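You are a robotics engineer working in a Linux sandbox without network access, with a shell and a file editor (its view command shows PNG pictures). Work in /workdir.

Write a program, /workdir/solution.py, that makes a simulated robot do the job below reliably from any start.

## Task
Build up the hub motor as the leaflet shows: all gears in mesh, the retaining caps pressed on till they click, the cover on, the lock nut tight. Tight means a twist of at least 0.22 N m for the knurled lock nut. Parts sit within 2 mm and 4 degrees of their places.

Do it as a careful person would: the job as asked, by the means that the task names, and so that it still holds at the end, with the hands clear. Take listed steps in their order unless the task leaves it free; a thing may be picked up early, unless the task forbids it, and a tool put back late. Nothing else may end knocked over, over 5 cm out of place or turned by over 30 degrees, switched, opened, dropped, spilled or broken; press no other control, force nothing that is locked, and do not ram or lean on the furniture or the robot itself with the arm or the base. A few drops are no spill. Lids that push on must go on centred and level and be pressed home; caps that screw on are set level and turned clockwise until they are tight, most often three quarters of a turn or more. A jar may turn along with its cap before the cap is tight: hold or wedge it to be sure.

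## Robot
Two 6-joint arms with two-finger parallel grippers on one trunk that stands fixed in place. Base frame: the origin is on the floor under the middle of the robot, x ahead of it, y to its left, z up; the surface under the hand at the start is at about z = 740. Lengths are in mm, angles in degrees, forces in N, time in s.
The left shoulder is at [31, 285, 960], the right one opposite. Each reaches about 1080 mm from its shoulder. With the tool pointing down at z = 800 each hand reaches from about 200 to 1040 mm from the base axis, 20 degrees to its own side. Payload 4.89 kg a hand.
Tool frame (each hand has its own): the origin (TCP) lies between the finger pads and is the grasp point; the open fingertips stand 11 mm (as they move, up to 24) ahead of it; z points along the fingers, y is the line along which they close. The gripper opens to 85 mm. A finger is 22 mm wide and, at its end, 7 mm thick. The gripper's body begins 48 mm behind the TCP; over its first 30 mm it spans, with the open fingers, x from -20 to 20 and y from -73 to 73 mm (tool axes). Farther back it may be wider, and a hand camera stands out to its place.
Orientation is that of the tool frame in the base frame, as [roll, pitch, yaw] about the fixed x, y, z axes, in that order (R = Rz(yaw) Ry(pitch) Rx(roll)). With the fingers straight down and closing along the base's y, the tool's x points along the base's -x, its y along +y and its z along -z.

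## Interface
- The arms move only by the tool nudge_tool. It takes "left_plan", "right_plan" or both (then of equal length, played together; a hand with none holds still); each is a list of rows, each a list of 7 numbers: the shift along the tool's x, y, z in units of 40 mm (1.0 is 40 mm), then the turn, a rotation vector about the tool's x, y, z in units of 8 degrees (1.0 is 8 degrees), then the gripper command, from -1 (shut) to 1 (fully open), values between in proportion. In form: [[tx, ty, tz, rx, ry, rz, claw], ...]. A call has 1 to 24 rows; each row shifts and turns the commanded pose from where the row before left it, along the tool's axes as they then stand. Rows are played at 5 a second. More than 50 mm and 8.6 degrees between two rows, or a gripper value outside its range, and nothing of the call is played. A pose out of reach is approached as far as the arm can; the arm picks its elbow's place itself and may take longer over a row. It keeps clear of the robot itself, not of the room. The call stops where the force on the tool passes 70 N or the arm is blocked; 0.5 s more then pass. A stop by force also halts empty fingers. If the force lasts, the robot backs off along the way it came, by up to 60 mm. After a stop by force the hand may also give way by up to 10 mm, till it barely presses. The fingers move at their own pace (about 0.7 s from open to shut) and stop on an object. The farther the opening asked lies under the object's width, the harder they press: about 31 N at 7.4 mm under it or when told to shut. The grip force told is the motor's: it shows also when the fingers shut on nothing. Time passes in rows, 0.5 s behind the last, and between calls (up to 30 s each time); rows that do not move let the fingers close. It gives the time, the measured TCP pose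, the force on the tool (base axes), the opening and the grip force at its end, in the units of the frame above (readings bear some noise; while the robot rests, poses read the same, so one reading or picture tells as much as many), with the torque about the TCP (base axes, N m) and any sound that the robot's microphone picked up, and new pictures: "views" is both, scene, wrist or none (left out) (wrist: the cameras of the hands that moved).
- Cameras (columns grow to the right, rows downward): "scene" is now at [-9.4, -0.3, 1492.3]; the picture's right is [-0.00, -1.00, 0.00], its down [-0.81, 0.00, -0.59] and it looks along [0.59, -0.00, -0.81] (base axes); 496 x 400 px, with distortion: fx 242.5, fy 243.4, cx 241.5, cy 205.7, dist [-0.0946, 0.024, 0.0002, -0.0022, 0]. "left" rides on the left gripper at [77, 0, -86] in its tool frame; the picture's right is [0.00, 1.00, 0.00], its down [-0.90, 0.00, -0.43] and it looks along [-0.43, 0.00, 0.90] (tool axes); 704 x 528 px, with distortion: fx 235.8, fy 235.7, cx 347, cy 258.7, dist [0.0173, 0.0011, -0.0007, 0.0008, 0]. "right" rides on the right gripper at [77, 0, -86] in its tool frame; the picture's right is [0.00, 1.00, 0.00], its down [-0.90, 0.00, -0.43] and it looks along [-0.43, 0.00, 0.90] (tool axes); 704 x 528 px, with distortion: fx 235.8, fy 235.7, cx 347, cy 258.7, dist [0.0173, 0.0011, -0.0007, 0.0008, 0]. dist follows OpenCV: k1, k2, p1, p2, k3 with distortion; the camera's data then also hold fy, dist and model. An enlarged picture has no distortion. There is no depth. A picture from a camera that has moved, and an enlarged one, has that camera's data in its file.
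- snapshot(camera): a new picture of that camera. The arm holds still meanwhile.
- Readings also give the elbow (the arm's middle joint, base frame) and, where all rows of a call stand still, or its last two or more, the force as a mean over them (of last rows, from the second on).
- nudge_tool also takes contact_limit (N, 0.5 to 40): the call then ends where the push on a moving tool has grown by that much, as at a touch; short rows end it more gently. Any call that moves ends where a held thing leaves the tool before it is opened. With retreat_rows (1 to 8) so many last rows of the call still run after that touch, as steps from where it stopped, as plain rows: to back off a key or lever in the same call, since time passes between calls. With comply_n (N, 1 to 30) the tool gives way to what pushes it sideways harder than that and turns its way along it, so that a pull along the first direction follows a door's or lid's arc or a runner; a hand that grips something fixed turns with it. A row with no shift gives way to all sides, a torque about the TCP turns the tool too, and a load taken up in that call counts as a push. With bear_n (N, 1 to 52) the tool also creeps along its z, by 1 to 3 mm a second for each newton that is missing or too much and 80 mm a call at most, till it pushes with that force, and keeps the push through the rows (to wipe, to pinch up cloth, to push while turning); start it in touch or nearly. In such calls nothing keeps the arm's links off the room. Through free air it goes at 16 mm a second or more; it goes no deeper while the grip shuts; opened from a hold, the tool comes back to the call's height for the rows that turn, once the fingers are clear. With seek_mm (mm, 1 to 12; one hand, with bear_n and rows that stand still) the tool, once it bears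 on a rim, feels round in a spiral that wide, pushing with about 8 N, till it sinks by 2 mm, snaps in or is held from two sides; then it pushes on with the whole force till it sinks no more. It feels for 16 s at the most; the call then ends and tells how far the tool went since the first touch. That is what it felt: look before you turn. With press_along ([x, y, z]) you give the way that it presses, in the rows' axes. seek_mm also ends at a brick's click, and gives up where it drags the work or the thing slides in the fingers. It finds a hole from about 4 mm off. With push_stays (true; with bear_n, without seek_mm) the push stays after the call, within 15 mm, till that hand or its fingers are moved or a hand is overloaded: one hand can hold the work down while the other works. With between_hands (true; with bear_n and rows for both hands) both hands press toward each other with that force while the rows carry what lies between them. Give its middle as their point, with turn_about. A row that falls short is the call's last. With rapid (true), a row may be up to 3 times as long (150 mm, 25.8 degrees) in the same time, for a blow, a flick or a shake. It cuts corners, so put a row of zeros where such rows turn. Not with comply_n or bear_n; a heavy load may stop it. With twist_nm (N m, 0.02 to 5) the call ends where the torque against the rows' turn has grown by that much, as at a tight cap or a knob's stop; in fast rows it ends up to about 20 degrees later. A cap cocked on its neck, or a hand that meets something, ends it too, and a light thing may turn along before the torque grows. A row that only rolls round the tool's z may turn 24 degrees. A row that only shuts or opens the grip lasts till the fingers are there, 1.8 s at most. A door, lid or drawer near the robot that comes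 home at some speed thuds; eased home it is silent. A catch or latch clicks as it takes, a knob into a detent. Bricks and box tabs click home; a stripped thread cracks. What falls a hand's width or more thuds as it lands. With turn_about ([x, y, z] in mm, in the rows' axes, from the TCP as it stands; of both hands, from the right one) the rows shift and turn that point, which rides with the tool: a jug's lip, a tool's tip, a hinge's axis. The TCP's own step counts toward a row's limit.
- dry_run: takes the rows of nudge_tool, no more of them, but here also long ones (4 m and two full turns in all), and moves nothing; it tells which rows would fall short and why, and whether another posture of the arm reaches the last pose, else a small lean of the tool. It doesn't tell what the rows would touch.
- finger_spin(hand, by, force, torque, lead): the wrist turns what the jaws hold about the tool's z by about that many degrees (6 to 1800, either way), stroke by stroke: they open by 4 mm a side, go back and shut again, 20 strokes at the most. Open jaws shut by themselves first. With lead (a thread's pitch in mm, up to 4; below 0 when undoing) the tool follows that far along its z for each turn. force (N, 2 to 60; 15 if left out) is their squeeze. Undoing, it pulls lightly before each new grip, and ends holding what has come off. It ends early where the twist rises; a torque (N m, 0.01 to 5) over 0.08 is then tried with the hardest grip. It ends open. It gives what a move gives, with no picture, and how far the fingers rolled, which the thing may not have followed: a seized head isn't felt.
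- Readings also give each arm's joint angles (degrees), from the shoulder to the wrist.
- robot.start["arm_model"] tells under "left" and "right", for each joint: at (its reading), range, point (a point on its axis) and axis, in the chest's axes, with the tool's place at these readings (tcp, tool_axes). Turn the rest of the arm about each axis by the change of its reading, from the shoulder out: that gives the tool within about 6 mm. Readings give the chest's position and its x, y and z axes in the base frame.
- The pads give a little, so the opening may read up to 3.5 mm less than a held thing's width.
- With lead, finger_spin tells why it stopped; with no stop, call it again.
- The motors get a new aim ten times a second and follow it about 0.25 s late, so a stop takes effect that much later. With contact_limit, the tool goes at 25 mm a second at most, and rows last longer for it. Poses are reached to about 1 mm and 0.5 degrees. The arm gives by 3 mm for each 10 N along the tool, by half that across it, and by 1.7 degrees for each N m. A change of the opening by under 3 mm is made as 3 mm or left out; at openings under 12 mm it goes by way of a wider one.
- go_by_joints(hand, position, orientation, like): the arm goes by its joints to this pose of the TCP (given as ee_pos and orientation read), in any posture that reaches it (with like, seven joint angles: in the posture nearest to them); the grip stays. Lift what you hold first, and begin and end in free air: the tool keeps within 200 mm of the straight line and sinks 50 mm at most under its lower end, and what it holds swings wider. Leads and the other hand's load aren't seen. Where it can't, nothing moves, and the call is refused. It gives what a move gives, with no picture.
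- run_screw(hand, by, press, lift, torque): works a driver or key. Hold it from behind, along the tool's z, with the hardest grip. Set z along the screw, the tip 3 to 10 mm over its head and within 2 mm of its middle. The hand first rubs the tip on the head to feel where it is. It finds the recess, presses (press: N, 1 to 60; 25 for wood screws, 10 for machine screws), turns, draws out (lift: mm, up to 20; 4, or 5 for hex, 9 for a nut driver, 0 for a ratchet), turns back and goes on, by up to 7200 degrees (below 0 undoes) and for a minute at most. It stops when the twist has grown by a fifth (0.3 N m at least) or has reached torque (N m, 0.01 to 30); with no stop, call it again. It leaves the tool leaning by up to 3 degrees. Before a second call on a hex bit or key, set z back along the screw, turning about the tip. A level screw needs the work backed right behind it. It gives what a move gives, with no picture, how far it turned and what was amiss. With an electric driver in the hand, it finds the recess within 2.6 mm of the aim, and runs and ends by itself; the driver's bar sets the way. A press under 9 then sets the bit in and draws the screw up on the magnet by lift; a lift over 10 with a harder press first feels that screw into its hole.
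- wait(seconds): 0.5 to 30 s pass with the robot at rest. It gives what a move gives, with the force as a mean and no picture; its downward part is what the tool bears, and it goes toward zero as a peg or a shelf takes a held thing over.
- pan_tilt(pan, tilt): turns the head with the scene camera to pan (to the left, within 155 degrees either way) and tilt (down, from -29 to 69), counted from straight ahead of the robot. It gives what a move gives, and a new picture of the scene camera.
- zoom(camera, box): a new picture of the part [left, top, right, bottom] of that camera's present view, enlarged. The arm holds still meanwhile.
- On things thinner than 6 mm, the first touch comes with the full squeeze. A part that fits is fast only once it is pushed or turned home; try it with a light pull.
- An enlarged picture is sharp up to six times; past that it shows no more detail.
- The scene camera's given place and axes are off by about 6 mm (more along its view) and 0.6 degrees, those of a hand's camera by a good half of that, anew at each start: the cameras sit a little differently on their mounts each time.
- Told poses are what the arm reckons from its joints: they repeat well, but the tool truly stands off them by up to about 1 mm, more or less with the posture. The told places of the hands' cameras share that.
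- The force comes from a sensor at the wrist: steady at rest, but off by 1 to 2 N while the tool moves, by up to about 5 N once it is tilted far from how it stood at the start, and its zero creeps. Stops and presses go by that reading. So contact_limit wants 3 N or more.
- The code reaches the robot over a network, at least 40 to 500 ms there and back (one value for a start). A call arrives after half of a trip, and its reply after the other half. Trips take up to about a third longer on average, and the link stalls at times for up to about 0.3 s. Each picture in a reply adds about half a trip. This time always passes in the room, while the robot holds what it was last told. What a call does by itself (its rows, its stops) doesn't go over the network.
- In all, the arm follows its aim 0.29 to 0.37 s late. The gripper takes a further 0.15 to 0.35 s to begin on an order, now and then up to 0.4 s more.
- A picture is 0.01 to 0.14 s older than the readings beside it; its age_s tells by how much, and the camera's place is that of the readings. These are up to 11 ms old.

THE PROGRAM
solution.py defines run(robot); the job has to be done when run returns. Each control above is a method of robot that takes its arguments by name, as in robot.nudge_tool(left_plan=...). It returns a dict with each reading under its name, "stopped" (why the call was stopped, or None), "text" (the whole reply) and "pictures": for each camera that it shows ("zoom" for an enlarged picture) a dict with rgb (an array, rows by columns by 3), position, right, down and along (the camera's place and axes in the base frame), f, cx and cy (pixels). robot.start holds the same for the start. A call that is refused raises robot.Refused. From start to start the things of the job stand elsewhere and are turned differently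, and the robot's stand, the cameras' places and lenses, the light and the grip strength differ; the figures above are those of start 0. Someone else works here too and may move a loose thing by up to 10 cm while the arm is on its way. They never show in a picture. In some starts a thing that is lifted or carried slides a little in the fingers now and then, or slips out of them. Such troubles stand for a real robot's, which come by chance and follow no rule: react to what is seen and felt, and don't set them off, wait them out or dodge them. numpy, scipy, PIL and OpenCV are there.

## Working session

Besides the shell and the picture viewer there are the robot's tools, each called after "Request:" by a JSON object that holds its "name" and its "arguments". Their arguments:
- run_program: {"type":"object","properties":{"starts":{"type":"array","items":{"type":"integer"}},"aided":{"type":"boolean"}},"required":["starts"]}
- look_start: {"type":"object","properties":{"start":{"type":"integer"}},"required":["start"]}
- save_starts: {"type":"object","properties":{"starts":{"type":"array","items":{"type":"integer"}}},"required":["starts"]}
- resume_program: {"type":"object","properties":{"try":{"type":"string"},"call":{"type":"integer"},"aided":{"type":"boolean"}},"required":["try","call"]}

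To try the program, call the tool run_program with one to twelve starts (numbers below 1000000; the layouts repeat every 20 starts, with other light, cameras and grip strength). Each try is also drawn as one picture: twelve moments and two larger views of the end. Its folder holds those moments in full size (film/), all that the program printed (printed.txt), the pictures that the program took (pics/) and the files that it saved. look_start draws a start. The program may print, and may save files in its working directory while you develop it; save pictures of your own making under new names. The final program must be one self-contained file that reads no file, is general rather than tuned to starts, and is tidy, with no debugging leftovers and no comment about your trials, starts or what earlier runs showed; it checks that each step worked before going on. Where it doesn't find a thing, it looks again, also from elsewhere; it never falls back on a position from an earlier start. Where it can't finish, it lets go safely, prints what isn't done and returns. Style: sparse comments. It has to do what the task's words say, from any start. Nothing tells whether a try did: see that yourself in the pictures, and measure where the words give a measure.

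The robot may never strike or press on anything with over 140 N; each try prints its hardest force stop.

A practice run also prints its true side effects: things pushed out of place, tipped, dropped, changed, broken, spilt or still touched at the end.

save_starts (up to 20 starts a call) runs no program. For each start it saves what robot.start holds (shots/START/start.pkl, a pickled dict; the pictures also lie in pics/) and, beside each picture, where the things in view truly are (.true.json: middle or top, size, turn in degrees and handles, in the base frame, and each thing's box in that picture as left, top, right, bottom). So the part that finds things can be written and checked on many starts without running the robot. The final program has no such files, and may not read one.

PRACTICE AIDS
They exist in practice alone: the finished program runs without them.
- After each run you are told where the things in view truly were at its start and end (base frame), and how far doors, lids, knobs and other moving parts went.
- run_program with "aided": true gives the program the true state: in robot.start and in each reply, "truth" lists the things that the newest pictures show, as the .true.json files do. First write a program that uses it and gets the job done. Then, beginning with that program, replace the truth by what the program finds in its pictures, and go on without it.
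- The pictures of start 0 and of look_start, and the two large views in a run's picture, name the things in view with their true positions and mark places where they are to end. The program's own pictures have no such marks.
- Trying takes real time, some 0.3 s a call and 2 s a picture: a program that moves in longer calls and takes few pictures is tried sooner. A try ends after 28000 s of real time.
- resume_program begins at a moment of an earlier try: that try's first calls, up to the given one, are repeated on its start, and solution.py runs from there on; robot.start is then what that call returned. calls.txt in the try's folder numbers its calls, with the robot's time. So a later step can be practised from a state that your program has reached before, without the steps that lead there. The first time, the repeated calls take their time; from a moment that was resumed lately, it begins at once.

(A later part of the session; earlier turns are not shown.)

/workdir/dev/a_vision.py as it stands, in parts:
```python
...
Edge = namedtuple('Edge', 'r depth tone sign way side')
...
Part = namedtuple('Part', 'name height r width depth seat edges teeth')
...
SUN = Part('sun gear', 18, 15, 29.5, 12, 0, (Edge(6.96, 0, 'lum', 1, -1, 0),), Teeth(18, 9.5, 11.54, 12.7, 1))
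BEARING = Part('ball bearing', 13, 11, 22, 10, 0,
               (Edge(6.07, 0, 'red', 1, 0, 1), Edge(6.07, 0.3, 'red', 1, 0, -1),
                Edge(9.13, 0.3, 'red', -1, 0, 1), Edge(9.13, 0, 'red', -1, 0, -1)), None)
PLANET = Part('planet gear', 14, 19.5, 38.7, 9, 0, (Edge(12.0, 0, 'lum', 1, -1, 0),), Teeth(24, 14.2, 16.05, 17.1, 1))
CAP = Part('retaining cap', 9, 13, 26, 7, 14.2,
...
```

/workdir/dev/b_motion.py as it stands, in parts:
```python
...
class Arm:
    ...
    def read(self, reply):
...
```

View /workdir/start0/pics/000_scene.png

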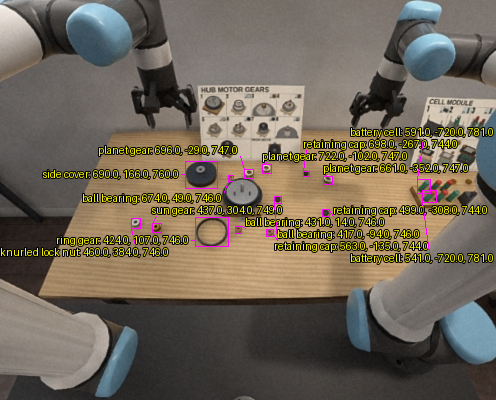

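```bash
cd /workdir && ls runs/009_start9 runs/009_start4 && cat runs/009_start4/log.txt | cut -c1-220 | head -150; cat tmp/rec.py tmp/hold.py tmp/show.py tmp/dbg.py tmp/radii.py
```

```text
runs/009_start4:
calls.txt
film
film.png
log.txt
pics
printed.txt
records.txt
solution.py
texts.txt

runs/009_start9:
calls.txt
film
film.png
log.txt
pics
printed.txt
records.txt
solution.py
texts.txt
#0 t0 hub [606.00 -63.00 802.00] 0.90
#20 t34 stop left row 14 (left hand): the force on the tool changed by as much as was asked; the  [606.10 -50.80 882.00] [0.20 -0.10 0.20]
#22 t37 cal left [-1.26 0.53 -2.44 -0.21 -0.23 -0.19] [605.93 -50.58 802.20] 0.04 0.00
#24 t40 survey left [495.00 148.70 1060.20] [('loc', [581.0, 287.0], 0.97), ('rin', [428.0, 5.0], 0.93), ('sun', [359.0, 169.0], 0.83)]
#26 t43 survey left [676.00 150.40 1059.70] [('pla', [720.0, -6.0], 0.97), ('loc', [582.0, 288.0], 0.96), ('sid', [717.0, 110.0], 0.94), ('bal', [736.0, -161.0], 0.89)]
#46 t78 stop right row 14 (right hand): the force on the tool changed by as much as was asked; the [607.10 -50.90 881.90] [0.10 -0.40 0.70]
#48 t82 cal right [4.64 0.38 -4.54 0.23 0.63 -0.05] [607.13 -50.61 802.10] 0.07 -0.10
#50 t84 survey right [495.70 -249.80 1059.60] [('pla', [682.0, -224.0], 0.98), ('ret', [491.0, -420.0], 0.94), ('ret', [584.0, -241.0], 0.92), ('ret', [687.0, -304.0], 0.92), ('bal', [638.0, -374.0], 0.9)]
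#52 t87 survey right [676.60 -252.20 1058.60] [('pla', [682.0, -223.0], 0.98), ('pla', [770.0, -306.0], 0.98), ('ret', [494.0, -420.0], 0.96), ('ret', [588.0, -241.0], 0.95), ('ret', [690.0, -303.0], 0.94), ('bal', [737.
#55 t94 survey left [427.30 6.20 928.80] [('rin', [427.0, 5.0], 0.9)]
#60 t100 hover ring gear 0 [0.92 0.24 -0.00] 0.47
#63 t105 grip ring gear 8.30 [0.08 -0.09 -0.48] [0.00 0.20 0.30]
#64 t105 hold ring gear 8.30 d [1.29 -0.63 0.34] axis [0.48 -0.50] sup 0.38 phase 1.09 [0.00 0.20 0.30]
#67 t108 hold ring gear 8.80 d [1.68 -0.66 1.04] axis [0.47 0.12] sup 0.51 phase 1.18 [-0.50 0.10 -2.10]
#70 t112 hold ring gear 8.80 d [1.97 -0.67 1.03] axis [0.82 0.49] sup 0.50 phase 1.08 [0.00 0.10 -1.90]
#73 t115 hold ring gear 8.80 d [1.81 -0.99 0.30] axis [0.40 1.35] sup 0.30 phase 0.92 [0.00 0.10 -1.70]
#74 t117 over [-0.46 -0.53 5.21] [0.20 0.30 -1.70]
#75 t119 stop left row 5 (left hand): the force on the tool changed by as much as was asked; the c [632.20 -95.60 830.80] [0.00 0.00 -1.20]
#76 t120 down [0.37 -0.11 1.31] [0.20 -0.10 -1.90]
#82 t127 ring [-0.06 -0.09 12.00] 0.07 0.62 sun -5.20
#82 t127 inspect ring gear [-0.03 -0.00 -0.61] [-1.20 -0.19] -0.15 0.58
#85 t131 survey left [358.50 169.40 929.90] [('sun', [361.0, 169.0], 0.96)]
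#89 t137 hover sun gear 0 [-0.83 0.67 -0.00] 1.00
#92 t142 grip sun gear 29.10 [-0.67 0.63 -0.02] [-0.40 0.00 0.20]
#93 t142 hold sun gear 29.10 d [-0.24 -0.28 0.12] axis [-0.38 -0.17] sup 0.99 phase -0.00 [-0.40 0.00 0.20]
#96 t145 hold sun gear 29.10 d [-0.34 -0.22 0.10] axis [-0.09 -0.04] sup 1.00 phase -0.01 [-0.50 0.30 -1.00]
#99 t149 hold sun gear 29.10 d [-0.30 -0.11 -0.19] axis [-0.25 -0.14] sup 0.95 phase -0.46 [0.00 0.40 -1.10]
#102 t152 hold sun gear 29.10 d [-0.19 -0.39 0.20] axis [-0.19 -0.25] sup 0.97 phase -0.45 [-0.40 0.30 -0.70]
#103 t153 over [0.00 0.46 60.20] [-0.30 0.00 -0.60]
#106 t163 down [0.40 -0.04 6.50] [-0.20 0.10 -0.60]
#112 t172 stop left row 12 (left hand): the force on the tool changed by as much as was asked; the  [606.10 -50.70 844.40] [-0.50 0.40 0.30]
#113 t175 press 0.10 -0.00 [-2.70 1.80 12.80]
#118 t181 ring [-0.01 -0.12 12.00] 0.08 0.64 sun -1.14
#118 t181 inspect sun gear [0.74 -0.27 -0.51] [-0.49 -0.58] -0.84 0.71
#122 t189 survey right [735.50 -160.80 928.70] [('pla', [720.0, -5.0], 0.97), ('ret', [692.0, -301.0], 0.97), ('pla', [682.0, -223.0], 0.96), ('pla', [770.0, -306.0], 0.96), ('bal', [737.0, -161.0], 0.76), ('bal', [688.0
#127 t195 hover ball bearing 0 [-0.25 0.30 -0.00] 0.99
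#130 t200 grip ball bearing 21.60 [0.30 0.60 0.43] [0.30 -0.10 0.50]
#131 t200 hold ball bearing 21.60 d [-1.89 -0.22 2.73] axis [1.71 -0.40] sup 0.94 phase 0 [0.30 -0.10 0.50]
#134 t203 hold ball bearing 21.60 d [-1.74 -0.34 1.91] axis [1.45 -0.46] sup 0.97 phase 0 [0.80 -0.70 -0.50]
#137 t206 hold ball bearing 21.60 d [-1.37 -0.04 1.66] axis [1.31 -0.35] sup 0.97 phase 0 [0.50 -0.50 -0.70]
#140 t209 hold ball bearing 21.60 d [-1.34 0.04 2.17] axis [1.27 -0.46] sup 0.97 phase 0 [0.40 -0.40 -0.30]
#141 t210 over [-0.43 0.43 24.20] [0.30 -0.50 -0.50]
#143 t215 down [-0.43 0.23 9.40] [0.40 -0.50 -0.50]
#149 t224 stop right row 12 (right hand): the force on the tool changed by as much as was asked; the [638.80 -50.50 839.20] [0.50 -0.30 0.00]
#150 t226 press 0.08 -0.02 [-2.90 -2.10 12.70]
#155 t232 ring [-0.18 -0.22 11.99] -0.01 0.43 sun 1.39
#155 t232 inspect ball bearing [-0.49 -0.01 -0.34] [-3.76 -1.30] 0.00 0.51
#158 t235 survey right [688.90 -133.00 930.70] [('ret', [690.0, -300.0], 0.97), ('pla', [683.0, -223.0], 0.97), ('ret', [589.0, -239.0], 0.97), ('bal', [689.0, -134.0], 0.68)]
#162 t244 hover ball bearing 135 [-0.21 0.05 -0.00] 1.00
#165 t249 grip ball bearing 22.10 [0.01 -0.10 0.13] [0.30 -0.10 0.00]
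#166 t249 hold ball bearing 22.10 d [-1.36 -0.52 2.35] axis [1.75 -0.15] sup 0.90 phase 0 [0.30 -0.10 0.00]
#169 t252 hold ball bearing 22.10 d [-1.70 -0.39 2.45] axis [2.10 0.05] sup 0.91 phase 0 [0.40 -0.30 -1.20]
#173 t260 hold ball bearing 22.10 d [-1.94 0.34 1.95] axis [1.41 0.07] sup 0.97 phase 0 [0.60 -0.30 -0.60]
#176 t263 hold ball bearing 22.10 d [-2.10 0.30 2.16] axis [1.41 0.01] sup 0.98 phase 0 [0.50 -0.50 -0.30]
#177 t265 over [0.45 0.27 24.30] [0.30 -0.20 -0.40]
#179 t269 down [-0.49 0.38 9.40] [-2.20 0.70 0.60]
#185 t278 stop right row 12 (right hand): the force on the tool changed by as much as was asked; the [591.60 -22.90 839.20] [0.10 -0.50 0.50]
#186 t281 press 0.08 -0.02 [-2.40 -2.00 11.40]
#191 t287 ring [0.01 -0.02 11.99] -0.08 0.47 sun -3.47
#191 t287 inspect ball bearing [0.43 -0.08 -1.53] [-1.19 0.91] 0.00 0.95
#194 t291 survey right [639.20 -373.30 931.40] [('ret', [689.0, -306.0], 0.97), ('pla', [682.0, -223.0], 0.97), ('ret', [588.0, -245.0], 0.97), ('bal', [639.0, -373.0], 0.73)]
#198 t296 hover ball bearing 0 [-0.34 -0.45 -0.00] 1.00
#201 t301 grip ball bearing 21.60 [0.24 0.45 -0.57] [0.40 -0.60 -0.40]
#202 t301 hold ball bearing 21.60 d [-1.27 -0.40 2.16] axis [1.28 -0.44] sup 0.96 phase 0 [0.40 -0.60 -0.40]
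#205 t305 hold ball bearing 21.60 d [-1.33 -0.30 2.05] axis [1.08 -0.39] sup 0.99 phase 0 [0.30 -0.30 -0.60]
#208 t309 hold ball bearing 21.60 d [-1.08 -0.55 2.09] axis [1.05 -0.17] sup 0.96 phase 0 [0.50 -0.50 -0.60]
#211 t312 hold ball bearing 21.60 d [-1.05 -0.36 2.19] axis [0.94 -0.20] sup 0.94 phase 0 [0.40 -0.60 -0.20]
#212 t314 over [0.51 -0.48 24.30] [0.30 -0.30 0.00]
#214 t318 down [-0.15 0.02 9.80] [-3.60 -0.10 0.70]
#220 t327 stop right row 11 (right hand): the force on the tool changed by as much as was asked; the [591.40 -78.40 839.20] [0.30 0.00 0.30]
#221 t329 press 0.08 0.08 [0.00 -1.30 11.30]
#226 t335 ring [-0.14 -0.36 12.00] 0.06 0.47 sun 0.23
#226 t335 inspect ball bearing [-0.18 -0.32 -0.51] [-1.35 -0.06] 0.00 1.00
#229 t339 survey right [681.60 -222.90 930.30] [('ret', [589.0, -240.0], 0.97), ('pla', [682.0, -223.0], 0.97), ('ret', [690.0, -303.0], 0.96)]
#233 t344 hover planet gear 0 [0.44 -0.31 -0.00] 0.99
#236 t349 grip planet gear 38.50 [0.06 -0.49 0.20] [0.40 -0.20 0.20]
#237 t349 hold planet gear 38.50 d [-0.58 0.12 0.53] axis [-0.44 -0.36] sup 0.79 phase 0.14 [0.40 -0.20 0.20]
#240 t352 hold planet gear 38.50 d [-0.01 -0.05 0.49] axis [0.01 -0.07] sup 0.82 phase 0.31 [0.40 -0.30 -0.30]
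#243 t356 hold planet gear 38.50 d [1.56 0.43 -1.05] axis [-5.34 -1.46] sup 0.39 phase 1.41 [0.20 -0.50 -0.70]
#243 t356 mesh 0.18 -0.50
#246 t359 hold planet gear 38.50 d [-0.20 -0.07 0.25] axis [-0.43 0.16] sup 0.79 phase -0.35 [0.20 -0.50 -0.20]
#247 t360 over [-0.27 0.46 24.30] [0.40 -0.30 0.10]
#248 t364 half [0.03 -0.24 14.60] [0.40 -0.10 -0.10]
#251 t368 down [0.13 -0.04 5.60] [0.40 -0.20 -0.20]
#257 t377 stop right row 11 (right hand): the force on the tool changed by as much as was asked; the [638.40 -50.80 840.00] [0.10 -0.20 0.50]
#258 t380 press 0.27 0.17 [-2.30 -1.60 11.20]
#263 t386 ring [-0.25 -0.20 12.00] -0.03 0.52 sun -1.68
#263 t386 inspect planet gear [-0.18 0.06 -0.34] [-0.24 -0.11] -7.13 0.73
#266 t389 survey right [720.30 -4.80 930.30] [('sid', [718.0, 109.0], 0.96), ('pla', [720.0, -6.0], 0.95)]
#270 t395 hover planet gear 40 [0.20 0.42 -0.00] 0.96
#273 t400 grip planet gear 38.50 [-0.10 0.13 -0.40] [0.20 -0.20 0.30]
#274 t400 hold planet gear 38.50 d [-0.76 -0.15 0.52] axis [-0.59 -0.07] sup 0.83 phase 0.34 [0.20 -0.20 0.30]
#277 t403 hold planet gear 38.50 d [-0.78 -0.25 0.78] axis [-0.15 -0.08] sup 0.88 phase 0.12 [0.50 0.40 -0.90]
#280 t408 hold planet gear 38.50 d [-0.77 0.40 0.68] axis [0.04 0.01] sup 0.89 phase 0.09 [0.40 0.10 -0.60]
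#280 t408 mesh -59.71 -58.72
#283 t411 hold planet gear 38.50 d [-0.68 0.59 0.29] axis [-0.18 0.08] sup 0.88 phase 0.01 [0.50 0.30 0.00]
#284 t413 over [0.39 0.67 24.20] [0.60 -0.10 -0.60]
#285 t416 half [0.59 0.77 13.90] [0.50 -0.40 -0.10]
#287 t420 stop right row 6 (right hand): the force on the tool changed by as much as was asked; the  [591.60 -22.90 842.50] [0.20 -0.60 0.00]
#288 t421 down [0.09 0.58 11.60] [-0.10 -0.40 0.10]
#294 t429 stop right row 10 (right hand): the force on the tool changed by as much as was asked; the [591.70 -23.60 840.00] [0.60 0.30 0.50]
#295 t432 press 0.27 -0.03 [-2.20 -1.70 13.40]
#300 t438 ring [-0.06 -0.24 12.00] -0.09 0.59 sun -4.61
#300 t438 inspect planet gear [0.54 -0.07 -0.38] [-0.08 -0.38] -5.02 0.99
#303 t442 survey right [770.10 -306.30 930.60] [('pla', [770.0, -306.0], 0.96), ('ret', [693.0, -304.0], 0.95)]
#307 t447 hover planet gear 0 [0.46 0.15 -0.00] 0.99
#310 t452 grip planet gear 38.50 [0.04 -0.55 0.30] [0.40 -0.10 0.20]
#311 t452 hold planet gear 38.50 d [-0.47 -0.08 0.58] axis [-0.40 -0.14] sup 0.80 phase 0.29 [0.40 -0.10 0.20]
#314 t456 hold planet gear 38.50 d [-2.77 0.20 4.58] axis [1.97 -3.56] sup 0.65 phase 1.69 [0.50 -0.30 -0.20]
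#317 t460 hold planet gear 38.50 d [-0.21 -0.54 0.66] axis [-0.19 -0.20] sup 0.90 phase -0.04 [0.60 -0.30 -0.50]
#317 t460 mesh 59.69 63.03
#320 t463 hold planet gear 38.50 d [-0.38 -0.51 0.60] axis [-0.17 -0.18] sup 0.93 phase -0.10 [0.40 0.00 -0.40]
#321 t464 over [-0.41 -0.58 23.90] [0.40 -0.10 -0.30]
#322 t467 half [-0.21 -0.48 13.80] [0.30 -0.30 0.30]
#325 t472 down [-0.02 -0.28 5.80] [0.20 -0.10 0.10]
#331 t481 stop right row 11 (right hand): the force on the tool changed by as much as was asked; the [591.40 -78.00 839.90] [0.40 0.10 0.80]
#332 t483 press 0.17 -0.03 [-2.20 -1.70 11.60]
#337 t489 ring [-0.26 -0.48 12.00] 0.00 0.41 sun -2.00
#337 t489 inspect planet gear [0.36 -0.12 -0.42] [0.39 0.11] -6.98 0.94
#340 t493 survey right [692.50 -304.10 930.00] [('ret', [589.0, -243.0], 0.97), ('ret', [690.0, -304.0], 0.96)]
#344 t498 hover retaining cap 0 [2.16 -0.44 -0.00] 0.97
#347 t504 grip retaining cap 26.00 [0.14 -0.06 -0.29] [0.20 -0.10 -0.20]
#348 t504 hold retaining cap 26.00 d [-0.56 0.08 0.77] axis [0.22 0.36] sup 0.92 phase 0 [0.20 -0.10 -0.20]
#351 t507 hold retaining cap 26.00 d [-0.70 -0.13 1.02] axis [-0.01 0.28] sup 1.00 phase 0 [0.50 -0.40 -0.50]
#354 t510 hold retaining cap 26.00 d [-0.26 0.02 0.80] axis [0.12 0.29] sup 0.95 phase 0 [0.10 -0.40 -0.40]
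#357 t513 hold retaining cap 26.00 d [-0.10 0.12 0.27] axis [1.82 0.31] sup 0.87 phase 0 [0.30 -0.20 -0.30]
#358 t515 over [-0.17 0.45 9.70] [0.40 0.30 0.10]
#360 t518 down [-0.07 0.35 3.20] [0.80 -1.60 0.00]
#366 t526 stop right row 11 (right hand): the force on the tool changed by as much as was asked; the [638.80 -50.50 850.40] [0.20 -0.10 1.10]
#367 t529 SOUND {'heard': 'snap'}
#367 t529 press 1.30 -0.40 [-7.40 -4.50 34.30]
#372 t535 ring [-0.28 -0.12 12.00] -0.01 0.52 sun -3.96
#372 t535 inspect retaining cap [-7.33 0.07 5.77] [-21.59 -5.79] 0.00 0.53
#375 t539 survey right [587.90 -242.70 931.00] [('ret', [587.0, -241.0], 0.97)]
#379 t544 hover retaining cap 0 [1.48 0.03 -0.00] 0.98
#382 t549 grip retaining cap 25.50 [0.07 0.02 0.11] [0.40 -0.30 0.10]
#383 t549 hold retaining cap 25.50 d [-0.91 -0.12 1.13] axis [0.46 -0.07] sup 0.95 phase 0 [0.40 -0.30 0.10]
#386 t552 hold retaining cap 25.50 d [-0.67 -0.25 0.97] axis [-0.11 0.01] sup 1.00 phase 0 [0.30 -0.60 -0.40]
#389 t556 hold retaining cap 25.50 d [-0.52 0.43 0.78] axis [0.34 0.97] sup 0.93 phase 0 [0.40 -0.30 -0.40]
#392 t559 hold retaining cap 25.50 d [3.77 0.57 -1.99] axis [12.41 -0.12] sup 0.62 phase 0 [0.30 0.00 -0.20]
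#393 t561 over [-0.11 0.04 9.90] [0.10 0.30 0.10]
#395 t564 down [-0.34 -0.07 2.40] [0.00 -1.00 -0.10]
#401 t573 stop right row 11 (right hand): the force on the tool changed by as much as was asked; the [591.60 -23.40 850.30] [0.00 -0.40 1.00]
#402 t576 SOUND {'heard': 'snap'}
#402 t576 press 1.20 -0.60 [-6.90 -5.10 33.30]
#407 t582 ring [-0.26 0.06 12.00] -0.06 0.56 sun -3.07
#407 t582 inspect retaining cap [-0.21 0.26 -1.06] [-1.19 2.72] 0.00 0.95
#410 t586 survey right [494.30 -419.30 928.70] [('ret', [489.0, -423.0], 0.97)]
#415 t592 hover retaining cap 0 [2.33 -0.49 -0.00] 0.97
#418 t598 grip retaining cap 25.50 [-0.33 0.14 -0.99] [0.70 -0.20 -0.20]
import sys; sys.path[:0]=['dev','tmp']
import json,numpy as np,cv2,glob
from show import zooms
np.set_printoptions(suppress=True,linewidth=200,precision=2)
def recs(run,kinds=None):
    Z=zooms(run); out=[]
    for l in open(run+'/records.txt'):
        e=json.loads(l)
        if kinds and e['kind'] not in kinds: continue
        for k in('top','pos','rot','fix','hub'): e[k]=np.array(e[k])
        e['file']=Z[e['call']]; e['run']=run; e['true']=None
        c=[t for t in e['truth'] or [] if e['part'] in t['name']]
        if c: e['true']=min(c,key=lambda t:np.linalg.norm(t['centre']-e['top']))
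        out.append(e)
    return out
def pic(e):
    p=json.load(open(e['file'][:-4]+'.json')); p['rgb']=cv2.imread(e['file'])[:,:,::-1].copy(); return p

def tool(e,v):
    """tool pose from the picture's camera"""
    import re
    r=e['run']; p=json.load(open(f"{r}/pics/000_{e['side']}.json"))
    A=np.array([[0,1,0],[-.9026,0,-.4306],[-.4306,0,.9026]]).T
    rot=v.told_axes@A.T
    return v.told_pos-rot@[77,0,-86.],rot
import sys; sys.path[:0]=['dev','tmp']
from rec import *
from a_vision import *
P={p.name:p for p in (RING,SUN,BEARING,PLANET,CAP,COVER,NUT)}
R={}
for run in sorted(glob.glob('runs/009_*')):
    for e in recs(run,['hover','hold']):
        part=P[e['part']]; v=View(pic(e),e['fix'])
        if e['kind']=='hover':
            n=0; pose=measure(v,part,e['top'],8,3*(part is RING)); R.setdefault((part.name,'hover'),[]).append([pose.support]); continue
        if e['opening']<3 or (run.endswith('9') and e['call'] in (177,180,183,294,442)): continue
        n+=1; e['pos'],rot=tool(e,v)
        if n==1:
            a=measure(v,part,e['top'],4); off=rot.T@(a.top-e['pos']); ref=a.support
        top=e['pos']+rot@off
        a=refine(v,part,top,-rot[:,2],0); b=measure(v,part,top,4,5) if n<3 else refine(v,part,top,-rot[:,2],5)
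        R.setdefault((part.name,f'hold{n}'),[]).append(np.r_[a.support,np.linalg.norm(a.top-top),b.support,rot.T@(b.top-top),tilt_of(rot.T@b.axis)])
for k in sorted(R):
    r=np.array(R[k])
    if r.shape[1]==1: print(k,len(r),np.percentile(r,[0,50])); continue
    print(k,len(r),'fixed sup',np.percentile(r[:,0],[0,50]),'shift',np.percentile(r[:,1],[50,100]),'free sup',np.percentile(r[:,2],[0,50]),'mean',r[:,3:].mean(0),'max',abs(r[:,3:]).max(0))
import sys,re,glob,cv2,numpy as np
def zooms(run):
    n=[int(m) for m in re.findall(r'^#(\d+) zoom',open(run+'/texts.txt').read(),re.M)]
    fs=sorted(glob.glob(run+'/pics/*_zoom.png'),key=lambda f:int(f.split('/')[-1].split('_')[0]))
    return dict(zip(n,fs))
if __name__=='__main__':
    cols=int(sys.argv[1]); sc=float(sys.argv[2]); ims=[]
    for a in sys.argv[3:]:
        if not a.replace('-','').isdigit(): run='runs/'+a; Z=zooms(run); continue
        ks=[k for k in Z if int(a.split('-')[0])<=k<=int(a.split('-')[-1])] or [max(k for k in Z if k<=int(a.split('-')[0]))]
        for k in ks:
            im=cv2.resize(cv2.imread(Z[k]),(int(704*sc),int(528*sc)),interpolation=cv2.INTER_AREA)
            cv2.putText(im,f'{run[5:]} #{k}',(4,14),0,0.45,(0,255,255),1); ims.append(im)
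    while len(ims)%cols: ims.append(ims[0]*0)
    cv2.imwrite('tmp/a.png',np.vstack([np.hstack(ims[i:i+cols]) for i in range(0,len(ims),cols)]))
import sys; sys.path[:0]=['dev','tmp']
from rec import *
import a_vision as A
from a_vision import *
from data import sheet
P={p.name:p for p in (RING,SUN,BEARING,PLANET,CAP,COVER,NUT)}
def drawn(v,rgb,*a,**k):
    got=[]; old=A.edge_pixels
    def spy(*x): r=old(*x); got.append(r); return r
    A.edge_pixels=spy; pose=measure(v,*a,**k); A.edge_pixels=old
    im=rgb.copy(); part=a[0]
    for px in got[-(len(part.edges)+bool(part.teeth)):]:
        for u in px: cv2.circle(im,(int(round(u[0])),int(round(u[1]))),1,(255,0,0),-1)
    return pose,im
if __name__=='__main__':
  ims=[]
  for run in sorted(glob.glob('runs/009_*')):
    for e in recs(run,['hover','hold']):
        part=P[e['part']]
        if e['kind']=='hover': n=0
        else: n+=1
        if (part is PLANET and n==2) or (part is RING and n==0):
            p=pic(e); v=View(p,e['fix'])
            pose,im=drawn(v,p['rgb'],part,e['top'],4,5 if n else .01)
            if pose.support<(.7 if n else .5): print(run,e['call'],pose); ims.append(im)
  sheet(ims[:6],3,'tmp/a.png')
import sys; sys.path[:0]=['dev','tmp']
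from rec import *
from a_vision import *
P={p.name:p for p in (RING,SUN,BEARING,PLANET,CAP,COVER,NUT)}
R={}
for run in sorted(glob.glob('runs/009_*')):
    prev=None
    for e in recs(run,['hover','hold']):
        part=P[e['part']]
        first=e['kind']=='hover' or prev=='hover'; prev=e['kind']
        if not first: continue
        v=View(pic(e),e['fix']); pose=measure(v,part,e['top'],6)
        if pose.support<.45: continue
        marks=[(ed,arc(v,pose.top,ed.side,96)) for ed in part.edges]
        t=part.teeth
        if t: marks.append((Edge(t.root,0,'lum',0,t.way,0),rays(pose.phase+(np.arange(t.n)+.5)*360/t.n)))
        row=[]
        for ed,sp in marks:
            px=edge_pixels(v,ed,pose.top,np.eye(3),sp,.6)
            if len(px)<5: row+=[np.nan]*3; continue
            r=v.radii(px,pose.top-ed.depth*UP); row+=[np.median(r),np.median(abs(r-np.median(r))),len(px)/len(sp)]
        R.setdefault((part.name,e['kind']),[]).append(np.r_[row,pose.support,e['rot'].T@(pose.top-e['top'])])
np.set_printoptions(precision=3)
for k in sorted(R): print(k,len(R[k]),np.nanmedian(R[k],0))
```

```bash
cd /workdir && python3 tmp/show.py 4 0.6 009_start4 60 67 89 96 118 127 134 140 233 246 263 344 351 407 && cat runs/009_start4/log.txt | cut -c1-220 | tail -40; ls runs/00*/pics | head -0; cat runs/009_start9/printed.txt | cut -c1-400 | head -40
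```

```text
#410 t586 survey right [494.30 -419.30 928.70] [('ret', [489.0, -423.0], 0.97)]
#415 t592 hover retaining cap 0 [2.33 -0.49 -0.00] 0.97
#418 t598 grip retaining cap 25.50 [-0.33 0.14 -0.99] [0.70 -0.20 -0.20]
#419 t598 hold retaining cap 25.50 d [-0.72 0.01 0.85] axis [0.58 0.10] sup 0.95 phase 0 [0.70 -0.20 -0.20]
#422 t602 hold retaining cap 25.50 d [-0.82 -0.13 0.99] axis [0.20 -0.05] sup 1.00 phase 0 [0.30 -0.30 -0.30]
#425 t606 hold retaining cap 25.50 d [-0.51 -0.42 0.96] axis [0.80 -0.02] sup 0.90 phase 0 [-0.20 -0.40 -0.50]
#428 t609 hold retaining cap 25.50 d [13.12 2.90 -8.61] axis [35.59 8.68] sup 0.51 phase 0 [0.50 -0.20 -0.20]
#429 t610 over [0.06 -0.31 10.20] [0.30 0.10 -0.30]
#431 t614 down [-0.14 -0.21 2.10] [-0.30 -0.10 0.10]
#437 t622 stop right row 11 (right hand): the force on the tool changed by as much as was asked; the [592.10 -77.70 850.20] [0.20 0.00 0.80]
#438 t625 SOUND {'heard': 'snap'}
#438 t625 press 1.10 -0.30 [-8.40 -4.40 35.90]
#443 t631 ring [-0.29 -0.20 12.00] 0.05 0.41 sun -2.13
#443 t631 inspect retaining cap [-0.05 -0.04 -1.62] [-1.09 -1.00] 0.00 0.97
#447 t639 survey left [717.20 109.60 927.70] [('sid', [717.0, 111.0], 0.95)]
#452 t645 hover side cover 0 [0.10 0.29 -0.00] 0.80
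#455 t650 grip side cover 34.80 [-0.20 0.56 -0.17] [0.50 -0.20 0.40]
#456 t650 hold side cover 34.80 d [-1.23 -0.46 1.48] axis [0.48 -0.10] sup 0.68 phase 0 [0.50 -0.20 0.40]
#459 t653 hold side cover 34.80 d [-0.92 -0.41 1.37] axis [1.14 -0.05] sup 0.67 phase 0 [0.40 0.50 -2.60]
#462 t656 hold side cover 34.80 d [-0.84 -0.18 1.85] axis [1.70 -0.04] sup 0.68 phase 0 [-0.20 0.10 -2.40]
#465 t659 hold side cover 34.80 d [-1.17 -0.13 1.63] axis [0.57 -0.20] sup 0.73 phase 0 [-0.10 -0.20 -2.00]
#466 t661 over [-0.32 0.24 29.80] [0.30 0.00 -1.50]
#468 t667 down [-0.12 0.34 -0.00] [-1.00 1.00 2.40]
#474 t676 stop left row 12 (left hand): the force on the tool changed by as much as was asked; the  [606.70 -50.40 870.00] [0.30 -0.10 1.10]
#475 t679 press -0.21 -0.21 [-2.70 1.80 12.60]
#480 t685 inspect side cover [-0.13 0.16 -0.74] [0.10 0.20] 0.00 0.72
#483 t689 survey left [581.90 287.60 930.70] [('loc', [582.0, 289.0], 0.98)]
#487 t694 hover lock nut 0 [0.46 0.16 -0.00] 0.85
#490 t699 grip lock nut 29.90 [-0.36 -0.21 -0.30] [0.00 0.10 0.80]
#491 t699 hold lock nut 29.90 d [-0.41 0.11 0.36] axis [-0.32 -0.22] sup 0.91 phase 0 [0.00 0.10 0.80]
#494 t703 hold lock nut 29.90 d [-0.41 -0.15 0.76] axis [-0.04 -0.10] sup 0.95 phase 0 [-0.10 0.70 -0.30]
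#497 t706 hold lock nut 29.90 d [-0.46 0.03 0.47] axis [-0.18 -0.14] sup 0.90 phase 0 [-0.20 0.40 -0.50]
#500 t709 hold lock nut 29.90 d [-0.76 -0.05 0.36] axis [-0.23 -0.12] sup 0.92 phase 0 [0.00 -0.10 -0.10]
#501 t711 over [-0.39 -0.27 16.50] [-0.10 0.00 -0.30]
#502 t713 stop left row 8 (left hand): the force on the tool changed by as much as was asked; the c [605.60 -50.10 879.80] [-0.10 -0.20 0.50]
#503 t714 down [0.01 0.45 7.50] [-0.30 0.40 0.60]
#505 t783 spin [-0.49 0.70 4.60] None 1080.00 ['stopped', 'text', 'time_s', 'left_ee_pos', 'left_orientation', 'left_ft_force', 'left_mean force', 'left_wrist_torque', 'left_opening', 'left_grasp_force', 'left_joint angl
#506 t849 spin [-0.32 0.27 1.30] None 900.00 ['stopped', 'text', 'time_s', 'left_ee_pos', 'left_orientation', 'left_ft_force', 'left_mean force', 'left_wrist_torque', 'left_opening', 'left_grasp_force', 'left_joint angle
#507 t889 spin [0.05 0.32 0.40] the twist at the wrist rose to the torque asked for 267.00 ['stopped', 'text', 'time_s', 'left_ee_pos', 'left_orientation', 'left_ft_force', 'left_mean force', 'left_wrist_torque', 'left_o
#511 t897 inspect lock nut [-0.66 0.03 1.12] [1.72 -1.24] 0.00 0.63
```

View /workdir/tmp/a.png

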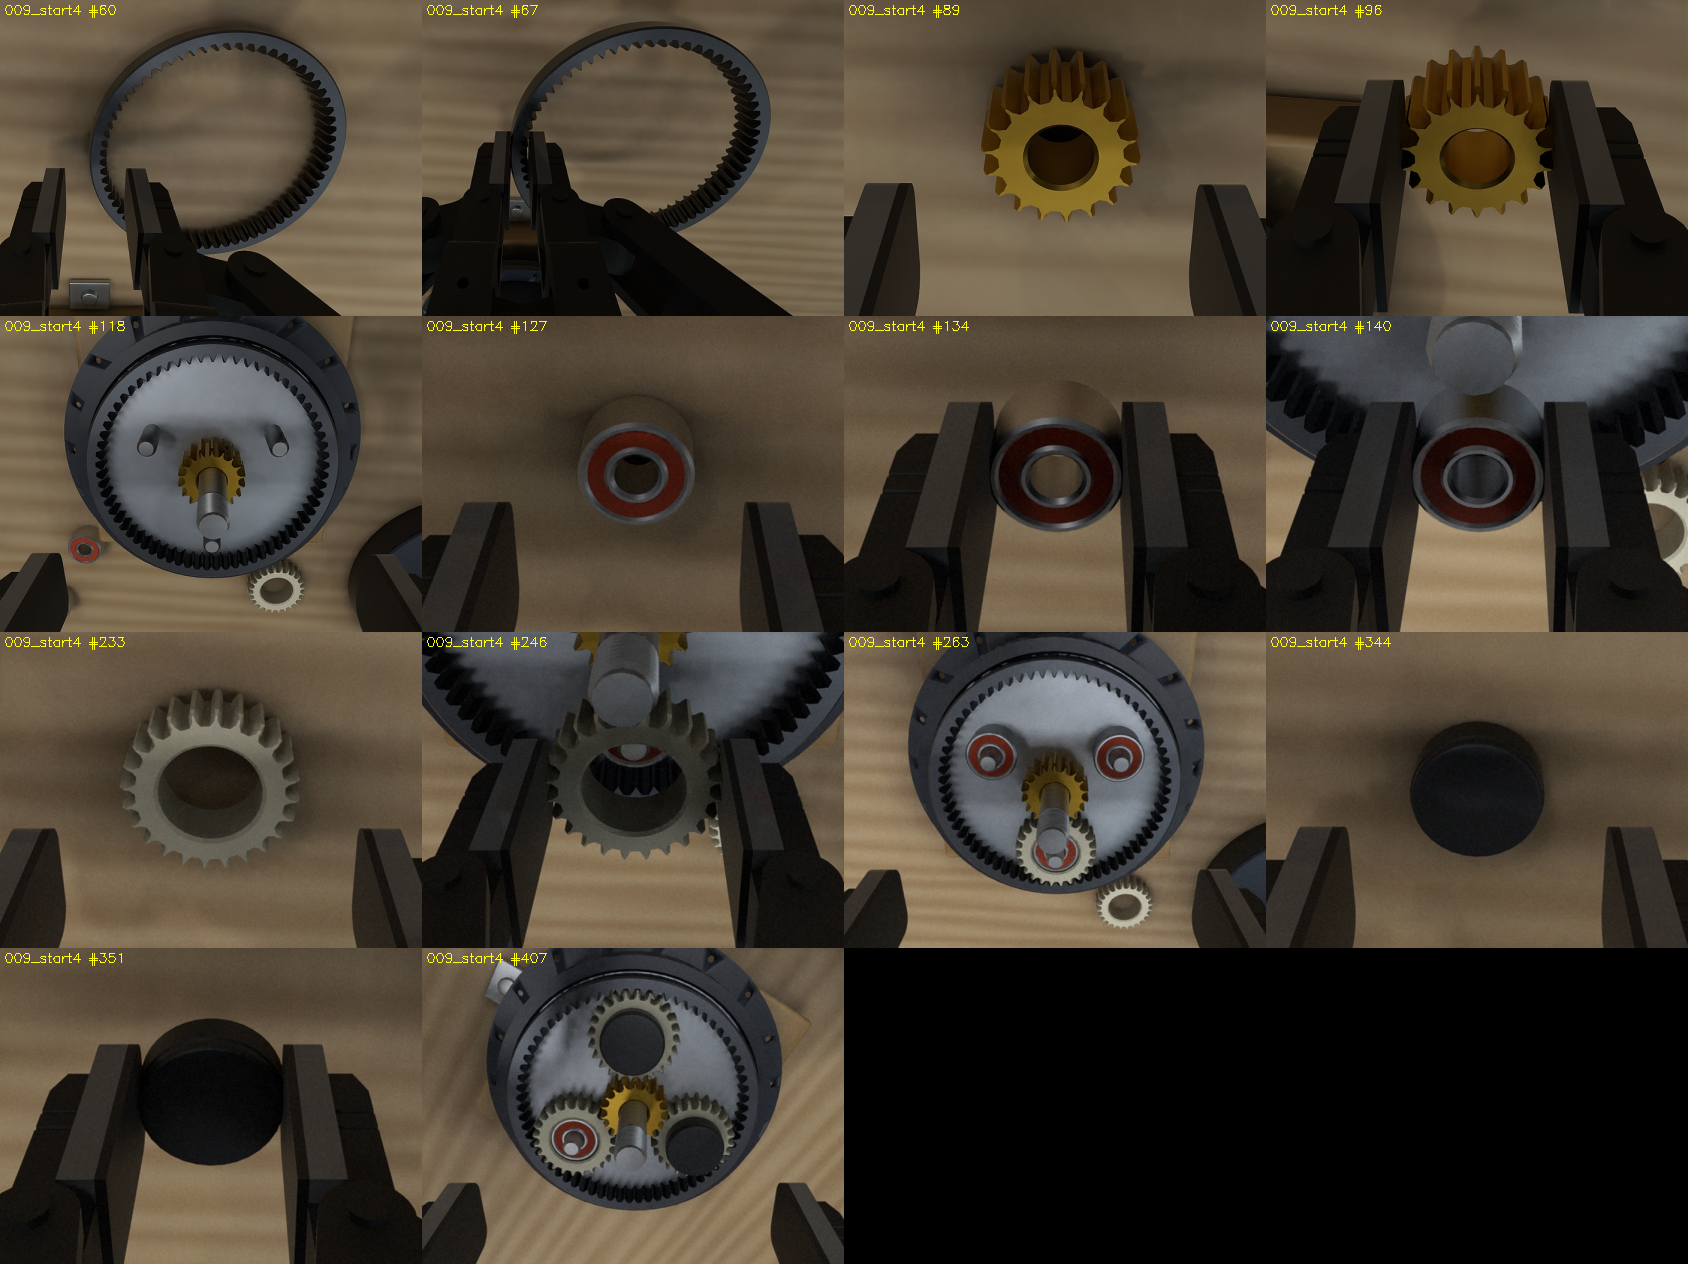

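```bash
cd /workdir && python3 - <<'E'
s=open('dev/a_vision.py').read()
old=s[s.index("BEARING = Part("):s.index("PLANET = Part(")]
s=s.replace(old,"BEARING = Part('ball bearing', 13, 11, 22, 10, 0, (Edge(6.03, 0, 'red', 1, 0, 0), Edge(9.07, 0, 'red', -1, 0, 0)), None)\n")
open('dev/a_vision.py','w').write(s)
E
time python3 tmp/hold.py; python3 tmp/radii.py
```

```text
('ball bearing', 'hold1') 18 fixed sup [0.65 0.86] shift [0.01 0.01] free sup [0.72 0.89] mean [-0.86 -0.01  1.16  1.3 ] max [1.74 0.07 2.39 2.38]
('ball bearing', 'hold2') 17 fixed sup [0.79 0.88] shift [0.01 0.09] free sup [0.86 0.91] mean [-0.85 -0.01  1.13  1.23] max [1.57 0.07 2.14 1.93]
('ball bearing', 'hold3') 16 fixed sup [0.79 0.86] shift [0.02 0.11] free sup [0.86 0.89] mean [-0.81 -0.01  1.05  1.19] max [1.61 0.06 2.21 2.34]
('ball bearing', 'hold4') 16 fixed sup [0.8  0.87] shift [0.03 0.11] free sup [0.86 0.9 ] mean [-0.82 -0.01  1.07  1.19] max [1.63 0.07 2.23 2.39]
('ball bearing', 'hover') 18 [0.76 0.92]
('lock nut', 'hold1') 5 fixed sup [0.74 0.9 ] shift [0.   0.02] free sup [0.74 0.91] mean [ 0.06 -0.   -0.08  0.03] max [0.28 0.   0.38 0.15]
('lock nut', 'hold2') 5 fixed sup [0.71 0.83] shift [0.02 0.03] free sup [0.72 0.84] mean [ 0.02 -0.01  0.01  0.09] max [0.24 0.02 0.27 0.36]
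('lock nut', 'hold3') 5 fixed sup [0.73 0.78] shift [0.02 0.03] free sup [0.71 0.79] mean [ 0.01 -0.01 -0.01  0.78] max [0.28 0.02 0.33 2.26]
('lock nut', 'hold4') 5 fixed sup [0.74 0.78] shift [0.02 0.03] free sup [0.73 0.75] mean [-0.01 -0.01 -0.03  1.09] max [0.29 0.02 0.35 2.71]
('lock nut', 'hover') 5 [0.66 0.83]
('planet gear', 'hold1') 18 fixed sup [0.58 0.78] shift [0.03 0.06] free sup [0.59 0.79] mean [ 0.1   0.01 -0.19  0.37] max [0.36 0.03 0.49 2.02]
('planet gear', 'hold2') 18 fixed sup [0.63 0.8 ] shift [0.03 0.05] free sup [0.69 0.83] mean [ 0.11  0.01 -0.15  0.17] max [0.34 0.03 0.54 1.42]
('planet gear', 'hold3') 18 fixed sup [0.63 0.84] shift [0.05 0.1 ] free sup [0.72 0.86] mean [ 0.07  0.01 -0.14  0.21] max [0.36 0.05 0.47 0.92]
('planet gear', 'hold4') 17 fixed sup [0.61 0.83] shift [0.03 0.07] free sup [0.67 0.86] mean [ 0.08  0.   -0.13  0.15] max [0.36 0.04 0.44 0.58]
('planet gear', 'hover') 18 [0.74 0.93]
('retaining cap', 'hold1') 18 fixed sup [0.62 0.81] shift [0.03 0.06] free sup [0.71 0.84] mean [-0.16  0.    0.37  0.9 ] max [0.88 0.27 1.34 2.46]
('retaining cap', 'hold2') 18 fixed sup [0.72 0.92] shift [0.04 0.1 ] free sup [0.88 0.93] mean [-0.2  -0.03  0.28  0.18] max [0.81 0.09 1.06 0.6 ]
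('retaining cap', 'hold3') 18 fixed sup [0.64 0.82] shift [0.05 0.1 ] free sup [0.66 0.84] mean [-0.04 -0.01  0.2   0.89] max [1.54 0.13 1.21 4.79]
('retaining cap', 'hold4') 17 fixed sup [0.58 0.7 ] shift [0.05 0.12] free sup [0.63 0.72] mean [ 0.38 -0.02 -0.04  2.07] max [1.52 0.12 1.04 6.18]
('retaining cap', 'hover') 18 [0.79 0.9 ]
('ring gear', 'hold1') 6 fixed sup [0.43 0.56] shift [0.07 0.19] free sup [0.58 0.61] mean [-0.01  0.01  0.44  0.34] max [0.16 0.34 0.96 0.79]
('ring gear', 'hold2') 6 fixed sup [0.29 0.53] shift [0.52 0.9 ] free sup [0.61 0.62] mean [0.03 0.07 0.84 0.06] max [0.3  0.41 1.57 0.38]
('ring gear', 'hold3') 6 fixed sup [0.29 0.38] shift [0.84 2.22] free sup [0.43 0.58] mean [-0.04  0.11  1.    0.92] max [0.45 0.58 1.52 1.92]
('ring gear', 'hold4') 6 fixed sup [0.22 0.37] shift [0.98 2.35] free sup [0.42 0.46] mean [-0.01 -0.23  0.61  0.9 ] max [0.31 0.51 1.43 2.1 ]
('ring gear', 'hover') 15 [0.67 0.72]
('side cover', 'hold1') 5 fixed sup [0.58 0.62] shift [0.05 0.07] free sup [0.74 0.75] mean [ 0.03 -0.02 -0.    0.13] max [0.28 0.05 0.5  0.66]
('side cover', 'hold2') 5 fixed sup [0.56 0.6 ] shift [0.05 0.09] free sup [0.75 0.75] mean [-0.   -0.04  0.06  0.11] max [0.28 0.12 0.54 0.3 ]
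('side cover', 'hold3') 4 fixed sup [0.55 0.6 ] shift [0.04 0.09] free sup [0.73 0.75] mean [-0.01 -0.04  0.09  0.35] max [0.27 0.15 0.55 0.62]
('side cover', 'hold4') 4 fixed sup [0.57 0.59] shift [0.03 0.05] free sup [0.73 0.75] mean [ 0.   -0.04  0.07  0.26] max [0.27 0.12 0.54 0.66]
('side cover', 'hover') 5 [0.73 0.78]
('sun gear', 'hold1') 6 fixed sup [0.86 0.96] shift [0.   0.01] free sup [0.9  0.97] mean [ 0.19 -0.   -0.24  0.22] max [0.31 0.01 0.38 0.47]
('sun gear', 'hold2') 6 fixed sup [0.83 0.93] shift [0.01 0.02] free sup [0.87 0.94] mean [ 0.2  -0.   -0.25  0.08] max [0.32 0.01 0.41 0.33]
('sun gear', 'hold3') 6 fixed sup [0.85 0.91] shift [0.01 0.03] free sup [0.88 0.92] mean [ 0.22 -0.   -0.3   0.15] max [0.37 0.02 0.44 0.57]
('sun gear', 'hold4') 6 fixed sup [0.87 0.91] shift [0.01 0.03] free sup [0.9  0.93] mean [ 0.23 -0.   -0.31  0.29] max [0.36 0.02 0.44 0.86]
('sun gear', 'hover') 6 [0.92 0.97]
('ball bearing', 'hold') 18 [ 6.031  0.047  1.     9.049  0.051  1.     0.857  0.071 -0.035  0.001]
('ball bearing', 'hover') 18 [6.022 0.027 1.    9.086 0.047 1.    0.922 0.129 0.175 0.001]
('lock nut', 'hold') 5 [ 7.134  0.021  0.969 13.938  0.033  1.     0.903 -0.08   0.051 -0.   ]
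('lock nut', 'hover') 5 [ 7.14   0.013  0.969 13.88   0.02   0.844  0.826 -0.603 -0.023 -0.001]
('planet gear', 'hold') 18 [11.986  0.044  0.854 16.05   0.018  1.     0.778  0.054  0.063  0.   ]
('planet gear', 'hover') 18 [12.016  0.013  0.943 16.056  0.01   1.     0.934 -0.12   0.175  0.   ]
('retaining cap', 'hold') 18 [12.591  0.051  1.    12.784  0.047  0.953  0.812  0.005  0.081 -0.   ]
('retaining cap', 'hover') 18 [12.591  0.045  1.    12.774  0.047  1.     0.902 -1.829  0.11  -0.002]
('ring gear', 'hold') 6 [55.861  0.059  0.54  55.689  0.245  0.92  51.396  0.114  0.765  0.574  0.318 -0.68   0.001]
('ring gear', 'hover') 13 [55.742  0.056  0.75  55.601  0.177  1.    51.334  0.08   0.894  0.683 -0.509 -0.265  0.   ]
('side cover', 'hold') 5 [17.472  0.121  1.    62.406  0.073  0.812  0.663  0.232 -0.464  0.   ]
('side cover', 'hover') 5 [17.498  0.037  1.    62.509  0.084  0.833  0.781 -0.28  -0.708 -0.002]
('sun gear', 'hold') 6 [ 6.955  0.015  0.995 11.537  0.032  1.     0.951 -0.065 -0.135  0.   ]
('sun gear', 'hover') 6 [ 6.96   0.011  0.995 11.539  0.018  1.     0.965 -0.589  0.262 -0.003]
real	0m30.586s
user	0m30.555s
sys	0m0.224s
```

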